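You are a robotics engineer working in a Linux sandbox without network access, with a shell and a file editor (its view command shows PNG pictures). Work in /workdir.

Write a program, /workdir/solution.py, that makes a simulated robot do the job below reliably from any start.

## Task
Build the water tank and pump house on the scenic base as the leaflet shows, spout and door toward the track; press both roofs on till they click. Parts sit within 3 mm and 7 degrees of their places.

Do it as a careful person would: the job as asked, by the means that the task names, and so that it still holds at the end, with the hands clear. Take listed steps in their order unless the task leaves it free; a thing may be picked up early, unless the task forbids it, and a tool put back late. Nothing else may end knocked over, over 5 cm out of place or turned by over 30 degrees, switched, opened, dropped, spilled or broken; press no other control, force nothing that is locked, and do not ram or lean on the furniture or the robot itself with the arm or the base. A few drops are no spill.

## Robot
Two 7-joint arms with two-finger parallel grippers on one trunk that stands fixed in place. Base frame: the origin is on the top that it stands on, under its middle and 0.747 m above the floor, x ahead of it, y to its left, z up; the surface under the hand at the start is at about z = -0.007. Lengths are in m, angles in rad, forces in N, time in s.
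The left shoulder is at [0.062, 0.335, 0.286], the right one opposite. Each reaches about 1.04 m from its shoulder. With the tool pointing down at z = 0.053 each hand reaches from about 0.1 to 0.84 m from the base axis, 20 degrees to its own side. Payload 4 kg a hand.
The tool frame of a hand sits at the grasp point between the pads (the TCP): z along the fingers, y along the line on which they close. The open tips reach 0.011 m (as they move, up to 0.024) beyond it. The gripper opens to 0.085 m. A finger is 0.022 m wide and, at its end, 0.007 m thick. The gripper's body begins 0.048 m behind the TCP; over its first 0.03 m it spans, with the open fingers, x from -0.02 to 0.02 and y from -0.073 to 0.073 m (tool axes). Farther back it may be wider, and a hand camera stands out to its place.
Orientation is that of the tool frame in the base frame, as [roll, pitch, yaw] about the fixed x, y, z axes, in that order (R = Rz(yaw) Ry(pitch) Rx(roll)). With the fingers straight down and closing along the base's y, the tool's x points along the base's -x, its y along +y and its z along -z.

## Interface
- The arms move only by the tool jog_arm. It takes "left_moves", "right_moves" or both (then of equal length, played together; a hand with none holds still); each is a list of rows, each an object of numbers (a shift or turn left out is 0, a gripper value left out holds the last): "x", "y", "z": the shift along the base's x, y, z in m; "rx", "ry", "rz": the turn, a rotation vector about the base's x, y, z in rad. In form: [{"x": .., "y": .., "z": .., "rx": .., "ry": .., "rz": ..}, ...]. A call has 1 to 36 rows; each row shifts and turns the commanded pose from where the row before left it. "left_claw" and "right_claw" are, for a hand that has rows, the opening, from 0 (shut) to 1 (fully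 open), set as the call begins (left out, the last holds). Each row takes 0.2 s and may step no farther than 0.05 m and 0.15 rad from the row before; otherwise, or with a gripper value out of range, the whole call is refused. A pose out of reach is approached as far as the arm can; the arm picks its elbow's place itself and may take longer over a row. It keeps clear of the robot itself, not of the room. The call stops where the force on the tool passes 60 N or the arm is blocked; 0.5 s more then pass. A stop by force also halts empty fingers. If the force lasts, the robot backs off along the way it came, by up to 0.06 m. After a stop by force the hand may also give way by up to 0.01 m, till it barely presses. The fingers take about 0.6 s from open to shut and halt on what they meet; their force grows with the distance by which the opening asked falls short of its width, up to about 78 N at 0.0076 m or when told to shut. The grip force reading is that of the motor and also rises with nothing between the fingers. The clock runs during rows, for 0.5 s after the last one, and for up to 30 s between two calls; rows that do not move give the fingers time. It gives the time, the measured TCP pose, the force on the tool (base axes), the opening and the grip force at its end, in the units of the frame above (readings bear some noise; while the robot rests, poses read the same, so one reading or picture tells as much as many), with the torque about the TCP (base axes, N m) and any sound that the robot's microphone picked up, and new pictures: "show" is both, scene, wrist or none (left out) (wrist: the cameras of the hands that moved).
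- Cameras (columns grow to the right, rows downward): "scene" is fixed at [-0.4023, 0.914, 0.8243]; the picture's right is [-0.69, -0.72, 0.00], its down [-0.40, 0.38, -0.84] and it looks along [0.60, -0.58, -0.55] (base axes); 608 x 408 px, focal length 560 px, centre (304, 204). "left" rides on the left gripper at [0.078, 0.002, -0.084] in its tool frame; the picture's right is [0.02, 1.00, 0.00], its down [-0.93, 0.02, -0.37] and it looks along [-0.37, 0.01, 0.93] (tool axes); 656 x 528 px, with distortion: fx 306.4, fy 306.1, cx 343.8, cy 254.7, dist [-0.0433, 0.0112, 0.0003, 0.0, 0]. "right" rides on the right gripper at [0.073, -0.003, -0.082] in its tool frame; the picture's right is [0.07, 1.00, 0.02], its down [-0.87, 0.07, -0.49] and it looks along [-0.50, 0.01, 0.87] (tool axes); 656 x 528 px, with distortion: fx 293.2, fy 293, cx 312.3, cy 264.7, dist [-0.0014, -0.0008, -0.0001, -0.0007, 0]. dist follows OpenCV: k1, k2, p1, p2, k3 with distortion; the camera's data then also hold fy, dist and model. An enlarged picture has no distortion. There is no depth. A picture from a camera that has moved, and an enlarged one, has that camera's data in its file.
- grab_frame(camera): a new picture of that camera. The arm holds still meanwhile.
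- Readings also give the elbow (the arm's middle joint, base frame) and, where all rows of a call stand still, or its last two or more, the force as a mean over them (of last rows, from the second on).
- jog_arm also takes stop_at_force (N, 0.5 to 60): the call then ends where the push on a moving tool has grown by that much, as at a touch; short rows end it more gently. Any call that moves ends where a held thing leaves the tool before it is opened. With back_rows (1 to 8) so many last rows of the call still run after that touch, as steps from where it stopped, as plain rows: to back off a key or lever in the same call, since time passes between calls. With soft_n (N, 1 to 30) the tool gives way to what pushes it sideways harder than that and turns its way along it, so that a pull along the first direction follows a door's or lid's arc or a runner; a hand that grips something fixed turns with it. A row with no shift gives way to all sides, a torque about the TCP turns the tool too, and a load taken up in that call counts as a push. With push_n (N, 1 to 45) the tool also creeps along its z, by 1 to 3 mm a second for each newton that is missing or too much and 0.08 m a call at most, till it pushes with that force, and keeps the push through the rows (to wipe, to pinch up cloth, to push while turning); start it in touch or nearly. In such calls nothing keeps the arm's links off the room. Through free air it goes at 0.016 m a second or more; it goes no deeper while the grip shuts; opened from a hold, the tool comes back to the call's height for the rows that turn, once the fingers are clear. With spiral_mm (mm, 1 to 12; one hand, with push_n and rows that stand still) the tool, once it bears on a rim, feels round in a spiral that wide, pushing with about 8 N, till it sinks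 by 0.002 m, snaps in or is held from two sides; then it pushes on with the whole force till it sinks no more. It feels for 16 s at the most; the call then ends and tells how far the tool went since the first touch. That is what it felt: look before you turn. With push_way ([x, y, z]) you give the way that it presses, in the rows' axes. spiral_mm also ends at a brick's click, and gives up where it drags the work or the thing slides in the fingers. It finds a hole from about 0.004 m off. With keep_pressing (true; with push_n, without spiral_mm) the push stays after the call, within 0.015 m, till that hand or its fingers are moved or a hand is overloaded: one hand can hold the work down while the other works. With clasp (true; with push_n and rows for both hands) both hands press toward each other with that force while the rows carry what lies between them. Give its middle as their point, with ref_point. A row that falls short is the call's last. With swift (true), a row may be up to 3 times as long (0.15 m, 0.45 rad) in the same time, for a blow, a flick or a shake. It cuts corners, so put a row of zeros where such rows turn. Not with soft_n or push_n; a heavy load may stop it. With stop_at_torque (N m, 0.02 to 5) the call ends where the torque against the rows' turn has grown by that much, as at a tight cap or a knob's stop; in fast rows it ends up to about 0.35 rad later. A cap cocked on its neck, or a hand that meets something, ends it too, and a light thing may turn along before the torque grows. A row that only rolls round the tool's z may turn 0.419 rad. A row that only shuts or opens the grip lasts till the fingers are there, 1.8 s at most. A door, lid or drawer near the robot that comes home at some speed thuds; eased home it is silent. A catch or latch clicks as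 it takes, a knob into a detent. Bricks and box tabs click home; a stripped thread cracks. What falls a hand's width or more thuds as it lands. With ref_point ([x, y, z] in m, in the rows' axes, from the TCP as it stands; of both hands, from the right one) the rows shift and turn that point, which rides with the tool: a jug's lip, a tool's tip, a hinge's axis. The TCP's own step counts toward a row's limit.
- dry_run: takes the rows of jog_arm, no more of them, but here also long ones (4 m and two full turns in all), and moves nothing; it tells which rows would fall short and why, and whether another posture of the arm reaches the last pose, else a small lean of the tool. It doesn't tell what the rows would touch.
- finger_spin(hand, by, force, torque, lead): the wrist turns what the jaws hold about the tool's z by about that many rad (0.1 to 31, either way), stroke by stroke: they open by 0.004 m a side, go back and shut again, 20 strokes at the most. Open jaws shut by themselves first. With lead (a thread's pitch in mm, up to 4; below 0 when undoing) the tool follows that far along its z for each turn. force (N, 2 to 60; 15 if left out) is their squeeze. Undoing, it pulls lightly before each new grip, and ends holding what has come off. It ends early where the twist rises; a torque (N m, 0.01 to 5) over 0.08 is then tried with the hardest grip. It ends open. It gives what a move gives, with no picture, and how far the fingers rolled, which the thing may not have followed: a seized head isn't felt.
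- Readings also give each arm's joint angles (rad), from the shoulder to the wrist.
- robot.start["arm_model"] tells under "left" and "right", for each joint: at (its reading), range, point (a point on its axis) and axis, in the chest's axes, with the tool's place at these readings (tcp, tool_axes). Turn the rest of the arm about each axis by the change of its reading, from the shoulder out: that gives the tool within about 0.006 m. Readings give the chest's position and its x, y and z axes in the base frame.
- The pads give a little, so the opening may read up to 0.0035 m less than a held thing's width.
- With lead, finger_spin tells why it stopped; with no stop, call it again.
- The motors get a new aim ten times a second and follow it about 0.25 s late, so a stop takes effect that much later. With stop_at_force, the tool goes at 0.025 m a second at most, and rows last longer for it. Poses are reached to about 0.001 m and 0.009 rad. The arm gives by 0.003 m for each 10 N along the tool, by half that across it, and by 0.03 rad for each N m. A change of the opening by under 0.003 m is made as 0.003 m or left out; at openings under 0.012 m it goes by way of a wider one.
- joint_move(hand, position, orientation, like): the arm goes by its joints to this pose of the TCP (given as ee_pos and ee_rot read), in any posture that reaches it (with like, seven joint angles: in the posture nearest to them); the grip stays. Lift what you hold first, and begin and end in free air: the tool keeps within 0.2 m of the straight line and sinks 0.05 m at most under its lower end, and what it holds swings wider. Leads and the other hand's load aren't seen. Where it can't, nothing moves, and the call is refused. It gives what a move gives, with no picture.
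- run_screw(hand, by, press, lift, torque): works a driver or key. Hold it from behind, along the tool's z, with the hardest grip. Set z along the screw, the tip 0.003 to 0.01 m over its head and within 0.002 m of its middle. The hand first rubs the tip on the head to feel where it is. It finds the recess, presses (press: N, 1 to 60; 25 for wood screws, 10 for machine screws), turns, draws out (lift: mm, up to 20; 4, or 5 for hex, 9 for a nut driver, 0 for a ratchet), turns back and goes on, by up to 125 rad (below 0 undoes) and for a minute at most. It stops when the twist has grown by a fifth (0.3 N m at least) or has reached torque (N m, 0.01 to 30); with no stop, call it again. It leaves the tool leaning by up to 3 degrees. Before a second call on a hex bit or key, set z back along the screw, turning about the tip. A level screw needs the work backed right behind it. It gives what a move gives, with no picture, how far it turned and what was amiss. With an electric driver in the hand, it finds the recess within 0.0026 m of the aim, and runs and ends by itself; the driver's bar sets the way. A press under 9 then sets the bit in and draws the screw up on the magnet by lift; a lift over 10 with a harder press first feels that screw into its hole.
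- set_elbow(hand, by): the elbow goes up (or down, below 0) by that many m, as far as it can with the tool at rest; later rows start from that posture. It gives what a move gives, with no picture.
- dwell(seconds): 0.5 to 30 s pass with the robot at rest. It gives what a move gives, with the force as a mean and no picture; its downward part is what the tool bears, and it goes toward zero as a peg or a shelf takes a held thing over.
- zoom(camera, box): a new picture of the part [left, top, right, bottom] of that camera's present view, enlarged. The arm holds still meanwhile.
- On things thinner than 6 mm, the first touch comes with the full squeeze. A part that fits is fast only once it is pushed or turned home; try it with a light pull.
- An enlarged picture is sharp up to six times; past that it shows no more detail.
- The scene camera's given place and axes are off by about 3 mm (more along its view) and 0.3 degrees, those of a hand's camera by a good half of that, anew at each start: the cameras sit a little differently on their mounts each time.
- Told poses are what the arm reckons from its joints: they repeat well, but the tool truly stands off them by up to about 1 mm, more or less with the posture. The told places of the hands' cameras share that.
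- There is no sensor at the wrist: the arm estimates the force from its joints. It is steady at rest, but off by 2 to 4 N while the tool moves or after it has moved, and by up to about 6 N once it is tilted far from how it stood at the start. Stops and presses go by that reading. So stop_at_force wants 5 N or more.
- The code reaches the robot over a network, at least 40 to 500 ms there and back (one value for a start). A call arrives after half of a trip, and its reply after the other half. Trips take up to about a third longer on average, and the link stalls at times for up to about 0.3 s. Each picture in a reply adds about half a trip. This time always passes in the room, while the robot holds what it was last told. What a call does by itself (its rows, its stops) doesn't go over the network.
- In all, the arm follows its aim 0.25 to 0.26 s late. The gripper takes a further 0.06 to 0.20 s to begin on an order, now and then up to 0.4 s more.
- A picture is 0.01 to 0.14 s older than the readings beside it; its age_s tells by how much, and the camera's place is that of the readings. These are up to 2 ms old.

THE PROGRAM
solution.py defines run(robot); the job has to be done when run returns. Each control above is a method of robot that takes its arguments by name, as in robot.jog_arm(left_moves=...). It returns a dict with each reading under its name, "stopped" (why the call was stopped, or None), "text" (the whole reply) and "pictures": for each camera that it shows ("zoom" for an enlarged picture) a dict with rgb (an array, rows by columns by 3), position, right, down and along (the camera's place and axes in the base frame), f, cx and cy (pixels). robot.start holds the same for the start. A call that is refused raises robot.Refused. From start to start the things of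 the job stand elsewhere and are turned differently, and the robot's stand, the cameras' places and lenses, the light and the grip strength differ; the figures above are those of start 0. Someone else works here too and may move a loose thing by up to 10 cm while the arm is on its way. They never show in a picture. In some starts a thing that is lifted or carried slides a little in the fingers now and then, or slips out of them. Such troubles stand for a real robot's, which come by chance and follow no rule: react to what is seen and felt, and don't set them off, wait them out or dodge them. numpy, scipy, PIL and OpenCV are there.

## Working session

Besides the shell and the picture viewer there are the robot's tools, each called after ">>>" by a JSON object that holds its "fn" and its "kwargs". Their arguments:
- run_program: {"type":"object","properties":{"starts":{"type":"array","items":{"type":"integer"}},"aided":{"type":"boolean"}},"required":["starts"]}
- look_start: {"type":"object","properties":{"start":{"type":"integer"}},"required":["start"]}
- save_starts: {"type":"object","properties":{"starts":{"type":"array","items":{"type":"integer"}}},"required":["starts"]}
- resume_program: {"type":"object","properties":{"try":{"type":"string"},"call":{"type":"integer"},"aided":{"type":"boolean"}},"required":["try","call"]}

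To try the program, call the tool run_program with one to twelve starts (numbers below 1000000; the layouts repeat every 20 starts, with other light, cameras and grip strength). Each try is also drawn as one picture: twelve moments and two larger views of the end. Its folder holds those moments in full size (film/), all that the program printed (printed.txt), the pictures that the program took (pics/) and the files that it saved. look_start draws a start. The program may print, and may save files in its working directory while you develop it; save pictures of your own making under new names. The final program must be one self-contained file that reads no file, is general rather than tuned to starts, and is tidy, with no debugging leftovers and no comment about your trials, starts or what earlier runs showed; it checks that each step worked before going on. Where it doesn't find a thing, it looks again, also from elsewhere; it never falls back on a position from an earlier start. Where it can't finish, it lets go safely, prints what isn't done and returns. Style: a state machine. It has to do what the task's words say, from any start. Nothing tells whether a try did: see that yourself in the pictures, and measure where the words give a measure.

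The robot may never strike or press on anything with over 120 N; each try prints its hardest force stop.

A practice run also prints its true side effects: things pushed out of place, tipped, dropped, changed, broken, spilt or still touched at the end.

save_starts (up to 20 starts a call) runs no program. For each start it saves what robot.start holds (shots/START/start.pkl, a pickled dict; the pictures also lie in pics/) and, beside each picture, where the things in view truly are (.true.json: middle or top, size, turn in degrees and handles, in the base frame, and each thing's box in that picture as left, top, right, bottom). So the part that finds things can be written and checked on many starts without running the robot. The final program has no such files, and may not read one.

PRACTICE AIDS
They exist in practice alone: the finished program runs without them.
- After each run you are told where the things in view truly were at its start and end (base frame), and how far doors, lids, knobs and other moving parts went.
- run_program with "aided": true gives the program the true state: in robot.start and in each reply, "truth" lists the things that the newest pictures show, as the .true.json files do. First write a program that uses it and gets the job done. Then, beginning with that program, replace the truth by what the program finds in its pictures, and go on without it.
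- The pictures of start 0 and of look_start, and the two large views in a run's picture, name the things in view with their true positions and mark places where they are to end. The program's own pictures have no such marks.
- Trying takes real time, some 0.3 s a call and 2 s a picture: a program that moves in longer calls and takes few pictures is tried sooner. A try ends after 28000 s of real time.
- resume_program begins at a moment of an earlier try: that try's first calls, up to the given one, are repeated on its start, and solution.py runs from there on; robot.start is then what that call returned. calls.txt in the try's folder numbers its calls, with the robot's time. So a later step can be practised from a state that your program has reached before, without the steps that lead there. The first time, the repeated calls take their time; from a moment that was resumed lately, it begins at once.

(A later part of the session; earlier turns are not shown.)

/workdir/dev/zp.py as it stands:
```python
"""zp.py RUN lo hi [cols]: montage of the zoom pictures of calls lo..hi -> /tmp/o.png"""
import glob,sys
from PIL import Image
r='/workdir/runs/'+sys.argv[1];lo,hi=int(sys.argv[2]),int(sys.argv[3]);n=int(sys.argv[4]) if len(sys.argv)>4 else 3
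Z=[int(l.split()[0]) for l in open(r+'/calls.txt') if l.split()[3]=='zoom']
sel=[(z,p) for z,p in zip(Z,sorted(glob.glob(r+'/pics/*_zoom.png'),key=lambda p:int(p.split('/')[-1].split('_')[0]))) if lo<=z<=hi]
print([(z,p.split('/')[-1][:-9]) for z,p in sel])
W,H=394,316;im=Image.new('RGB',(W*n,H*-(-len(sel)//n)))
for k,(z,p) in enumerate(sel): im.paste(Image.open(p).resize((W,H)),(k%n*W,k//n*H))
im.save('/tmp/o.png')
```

```bash
cd /workdir; cmp solution.py dev/final_v5.py && cmp solution.py runs/052_start7319/solution.py && cmp solution.py runs/050_start7210/solution.py && echo same; python -m py_compile solution.py && echo compiles; grep -n -E "open\(|pickle|imwrite|imread|np\.load|np\.save|truth|debug|TODO" solution.py; grep -n -E "^(import|from) " solution.py; grep -n -i -E "#.*(start [0-9]|trial|earlier run|run [0-9])" solution.py; grep -n -i "click" solution.py; sed -n 1,30p solution.py; head -5 runs/052_start7314/calls.txt; cat dev/pat.py; cat runs/052_start7314/printed.txt
```

```text
same
compiles
8:import functools
9:import itertools
10:from dataclasses import dataclass, field, replace
11:from enum import Enum, auto
13:import cv2
14:import numpy as np
15:from scipy import ndimage
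16:from scipy.spatial import ConvexHull
17:from scipy.spatial.distance import cdist
18:from scipy.spatial.transform import Rotation
689:# Finding a body: many trial poses are judged by outline and paint, and the best are improved
1009:        self.calibrated = self.heard_click = False
1085:        self.heard_click |= any(sound in str(self.reply.get("heard")) for sound in ("click", "snap"))
1158:    clicks: bool = False
1168:    Step(ROUND_ROOF, TANK, (0, 0, 42), 6, clicks=True),
1174:    Step(GABLED_ROOF, HOUSE_SITE, (0, 0, 31.2), 5, clicks=True),
1959:        """Whether the part shows in its seat.  It cannot sit too low, and a roof that clicked is home."""
1968:        return sighting.quality > FAINT and miss < (3 if self.step.clicks else 2) * MM and norm(turn) < np.radians(5)
2179:        allowed, left_to_press = 0.4 * self.step.depth * MM, 1.5 * MM * self.step.clicks
2180:        self.worker.heard_click = False
2190:        return State.PRESS if self.step.clicks else State.RELEASE
2193:        """Presses a roof down till it clicks, and eases off again.
2198:        while not arm.heard_click and arm.force[2] < HARDEST_PRESS and pressed < 30 * MM:
2204:        if not arm.heard_click:
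2205:            raise Setback(f"the {self.part.kind.name} did not click")
2224:        self.may_lean |= self.steps.pop(0).clicks
"""Builds the water stop kit: the water tank and the pump house on the scenic base.

Every part has a solid model.  The hand cameras find the parts by colour and outline and fit the
models to their edges.  A planner picks a grip that is clear at both ends of the way, and each part
is measured in the fingers against the base before it goes into its seat.  `Build` at the end of the
file is the state machine that leads through the leaflet's steps.
"""
import functools
import itertools
from dataclasses import dataclass, field, replace
from enum import Enum, auto

import cv2
import numpy as np
from scipy import ndimage
from scipy.spatial import ConvexHull
from scipy.spatial.distance import cdist
from scipy.spatial.transform import Rotation

MM = 1e-3
X, Y, Z = np.eye(3)


# ---------------------------------------------------------------------------------------------
# Poses and solids
# ---------------------------------------------------------------------------------------------

def norm(v):
    return np.linalg.norm(v, axis=-1)

1 1.2 s dwell
2 1.4 s grab_frame
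3 2.8 s dwell
4 3.1 s grab_frame
5 4.8 s jog_arm
import sys
L=[l.split() for l in open(f'/workdir/runs/{sys.argv[1]}/calls.txt')]
ab={'jog_arm':'j','joint_move':'M','dwell':'d','zoom':'z','grab_frame':'g'}
s=''.join(ab.get(l[3],'?') for l in L)
for i in range(int(sys.argv[2]),min(len(s),int(sys.argv[3])),50): print(i+1,L[i][1],s[i:i+50])
take: the fingers missed the round roof
inspect: the round roof is not where it seemed to be
carry: the door wall is not in the fingers as expected
The water tank and the pump house are built.
```

```bash
cd /workdir; grep -n "not in the fingers as expected" -B32 -A12 solution.py | head -120; grep -c -i click runs/052_start7314/calls.txt
```

```text
1922-        self.go_to_see(arm, ahead[None], 0.33, (0.7, 0.85), [ahead + Y])
1923-        sighting = scene.seek_leaflet([arm.look(scene.base.body.corners, 1.0)])
1924-        scene.leaflet.body = sighting.body if sighting.quality > FAINT else None
1925-
1926-    def find_lost_things(self):
1927-        scene, views = self.scene, functools.cache(self.views_of_patch)
1928-        if not scene.base.body and scene.find(scene.base, views).quality <= FAINT:
1929-            raise Setback("the base was not found")
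1930-        if not scene.leaflet.body:
1931-            self.find_leaflet()
1932-        for board in scene.boards:
1933-            if not board.body:
1934-                scene.find(board, views)
1935-        scene.find_parts(views)
1936-
1937-    def views_from_both(self, points, margin):
1938-        own, side = [arm.look(points, margin) for arm in (self.worker, self.helper)]
1939-        side.screens += own.screens
1940-        return [own, side]
1941-
1942-    def views_of_seat(self, body):
1943-        """Pictures from both hands of a body and of what it is to sit on, made to agree on the latter."""
1944-        views = self.views_from_both(np.r_[body.corners, self.scene.seat(step_under(self.step)).corners], 5 * MM)
1945-        if not self.scene.register(self.step, views):
1946-            raise Setback(f"the {self.step.on.name} did not show where expected")
1947-        return views
1948-
1949-    def measure_grip(self, views):
1950-        skew = 0.004 if self.grip.width < 6 * MM else 0.025
1951-        leeway = Leeway((3, 1, 3), (skew, 0.08, skew), axes=self.worker.pose[:3, :3])
1952-        sighting = self.scene.sight(self.part, self.held().placing, leeway, views)
1953-        if sighting.quality < FAINT or not self.still_holds():
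1954:            raise Setback(f"the {self.part.kind.name} is not in the fingers as expected")
1955-        self.part.body = sighting.body
1956-        self.grip.tool = inverse(sighting.body.pose) @ self.worker.pose
1957-
1958-    def sits_in_place(self):
1959-        """Whether the part shows in its seat.  It cannot sit too low, and a roof that clicked is home."""
1960-        try:
1961-            views = self.views_of_seat(self.seat)
1962-        except Setback:
1963-            return False
1964-        sighting = self.scene.sight(self.part, self.seat.placing, Leeway(1.5, 0.04), views)
1965-        self.part.body = turned_to_mark(self.part.kind.mark, sighting.body, views, loyalty=0.2).body
1966-        shift, turn = self.part.body.middle - self.seat.middle, turn_between(self.seat.pose, self.part.body.pose)
0
```

```bash
cd /workdir/dev; python zp.py 052_start7314 425 505 6; rm -rf /workdir/__pycache__; cmp /workdir/solution.py final_v5.py && echo same
```

```text
[(426, '467'), (427, '468'), (430, '471'), (442, '484'), (443, '485'), (446, '488'), (447, '489'), (454, '496'), (455, '497'), (459, '502'), (462, '505'), (463, '506'), (466, '509'), (478, '521'), (479, '522'), (488, '532'), (489, '533'), (492, '536'), (493, '537'), (500, '545'), (501, '546')]
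same
```

View /tmp/o.png

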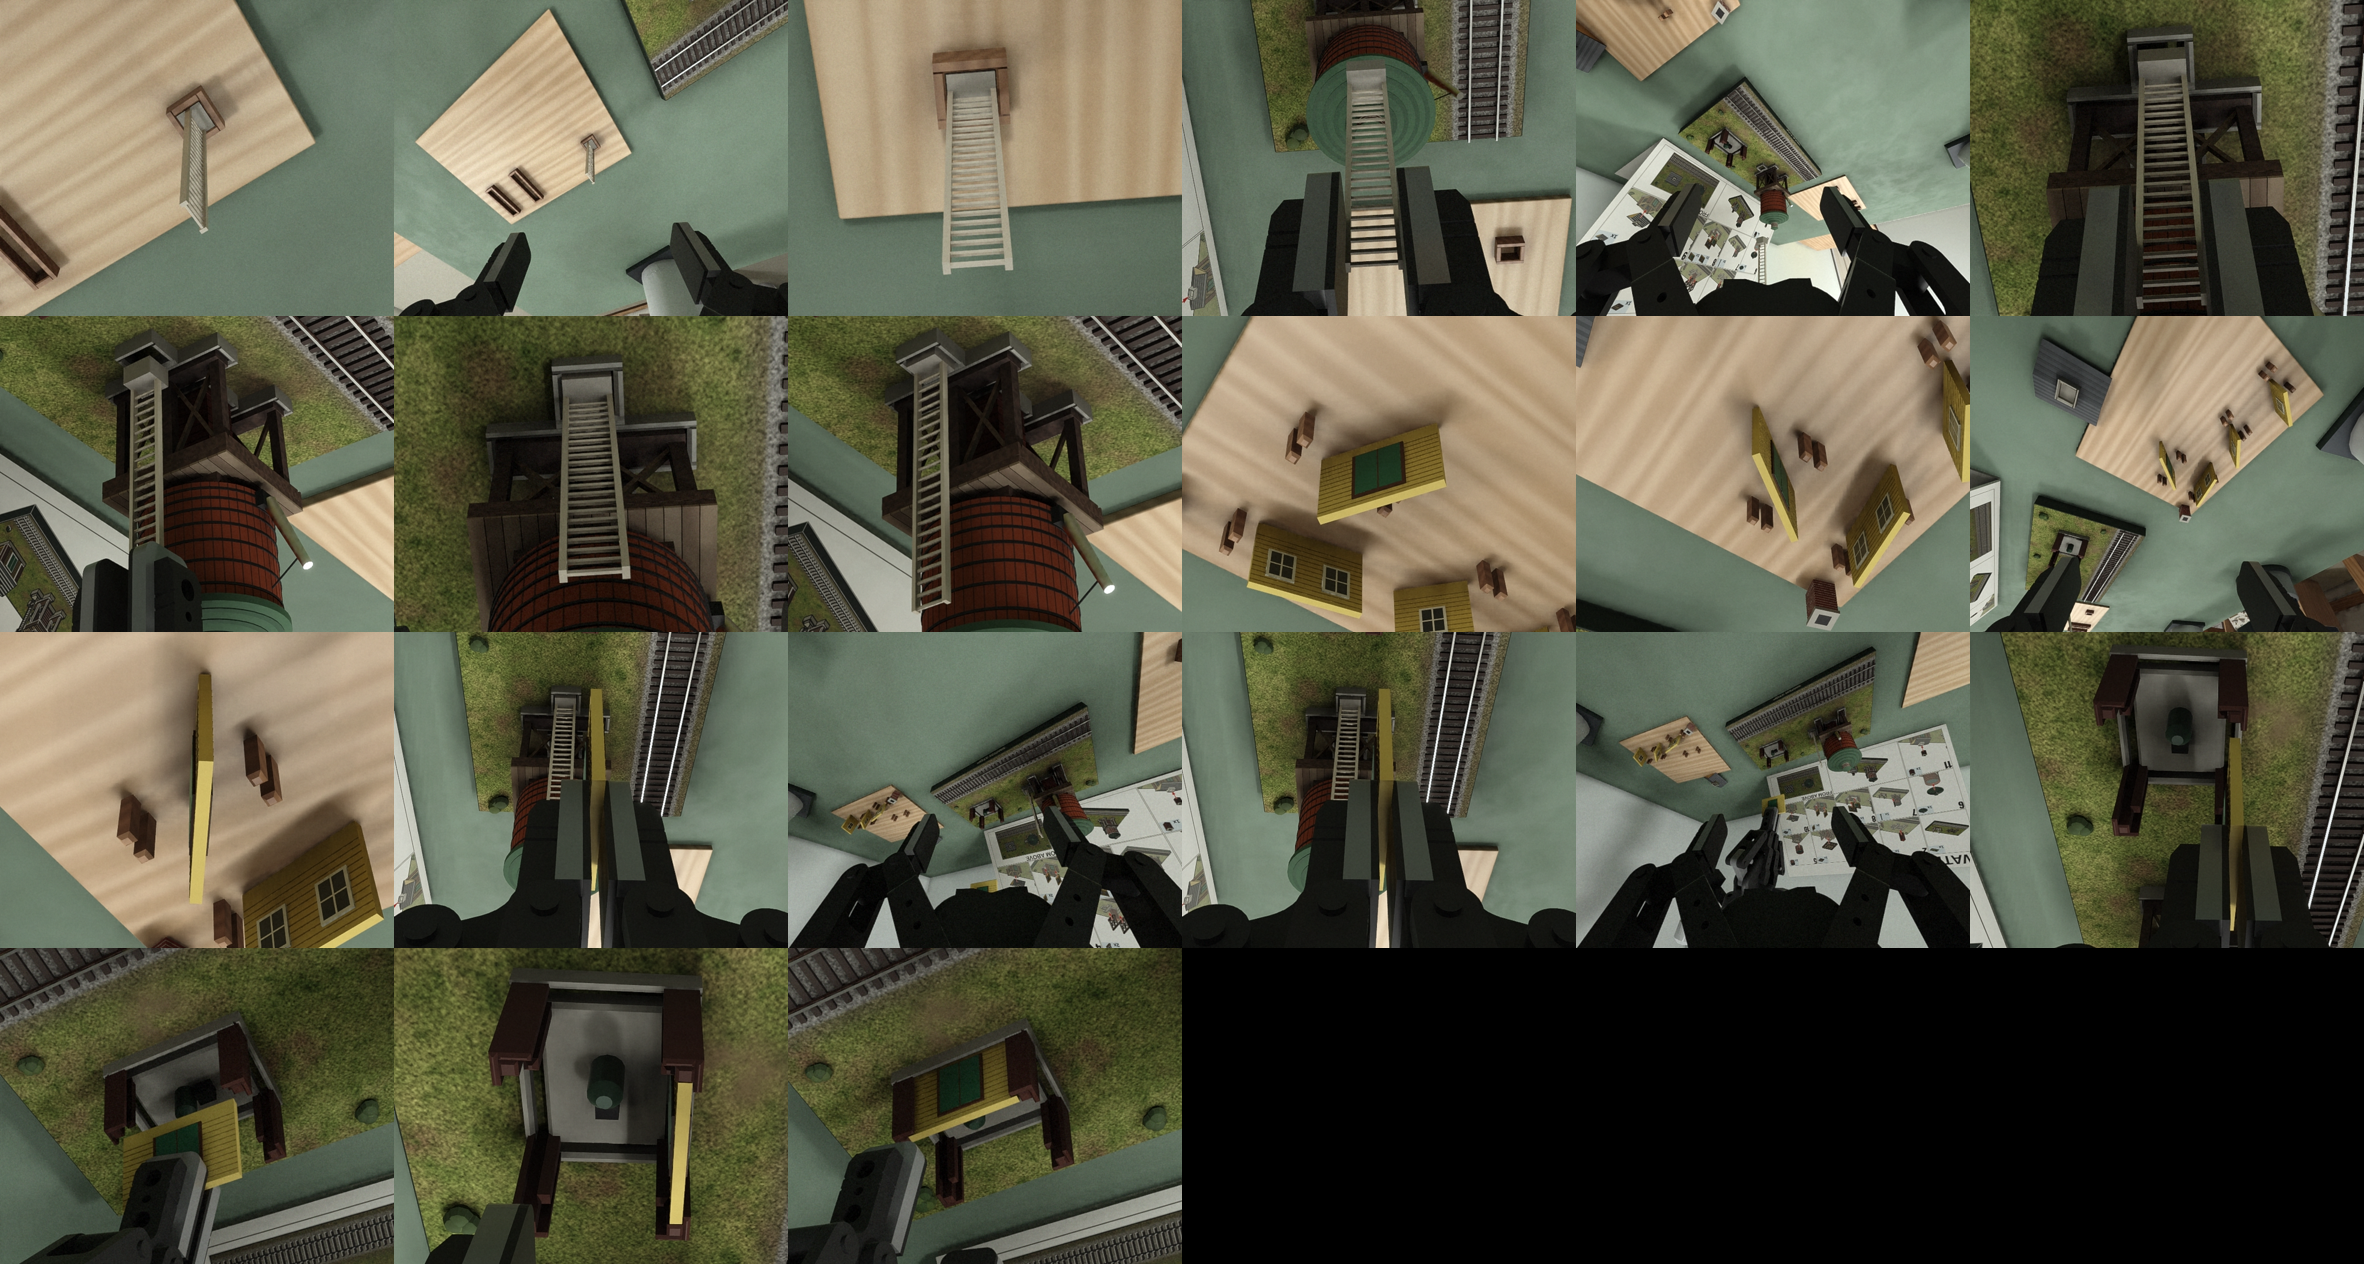

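```bash
cd /workdir; cmp solution.py runs/052_start7319/solution.py && echo "solution.py is the tested version"; for d in runs/05[012]_*; do echo "$d: $(tr '\n' '|' < $d/printed.txt | cut -c1-330)"; done
```

```text
solution.py is the tested version
runs/050_start7204: viewpoint: there is no clear way|viewpoint: there is no clear way|The water tank and the pump house are built.|
runs/050_start7208: The water tank and the pump house are built.|
runs/050_start7210: take: the gabled roof is no longer where it was|inspect: the gabled roof is not where it seemed to be|The water tank and the pump house are built.|
runs/050_start7212: The water tank and the pump house are built.|
runs/050_start7213: The water tank and the pump house are built.|
runs/050_start7215: The water tank and the pump house are built.|
runs/050_start7216: The water tank and the pump house are built.|
runs/050_start7218: The water tank and the pump house are built.|
runs/051_start7300: The water tank and the pump house are built.|
runs/051_start7301: The water tank and the pump house are built.|
runs/051_start7302: carry: stopped (left hand): the held thing left the tool; the commanded pose is now the measured one|take: stopped in row 2 (right hand): the held thing left the tool; the commanded pose is now the measured one|take: there is no clear way|take: there is no clear way|The water tank and the pump house are built.|
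runs/051_start7303: check: the tank platform does not sit in its place|take: the fingers missed the gabled roof|inspect: the gabled roof is not where it seemed to be|The water tank and the pump house are built.|
runs/051_start7305: The water tank and the pump house are built.|
runs/051_start7306: The water tank and the pump house are built.|
runs/052_start7307: The water tank and the pump house are built.|
runs/052_start7309: The water tank and the pump house are built.|
runs/052_start7311: The water tank and the pump house are built.|
runs/052_start7314: take: the fingers missed the round roof|inspect: the round roof is not where it seemed to be|carry: the door wall is not in the fingers as expected|The water tank and the pump house are built.|
runs/052_start7317: viewpoint: there is no clear way|The water tank and the pump house are built.|
runs/052_start7319: The water tank and the pump house are built.|
```

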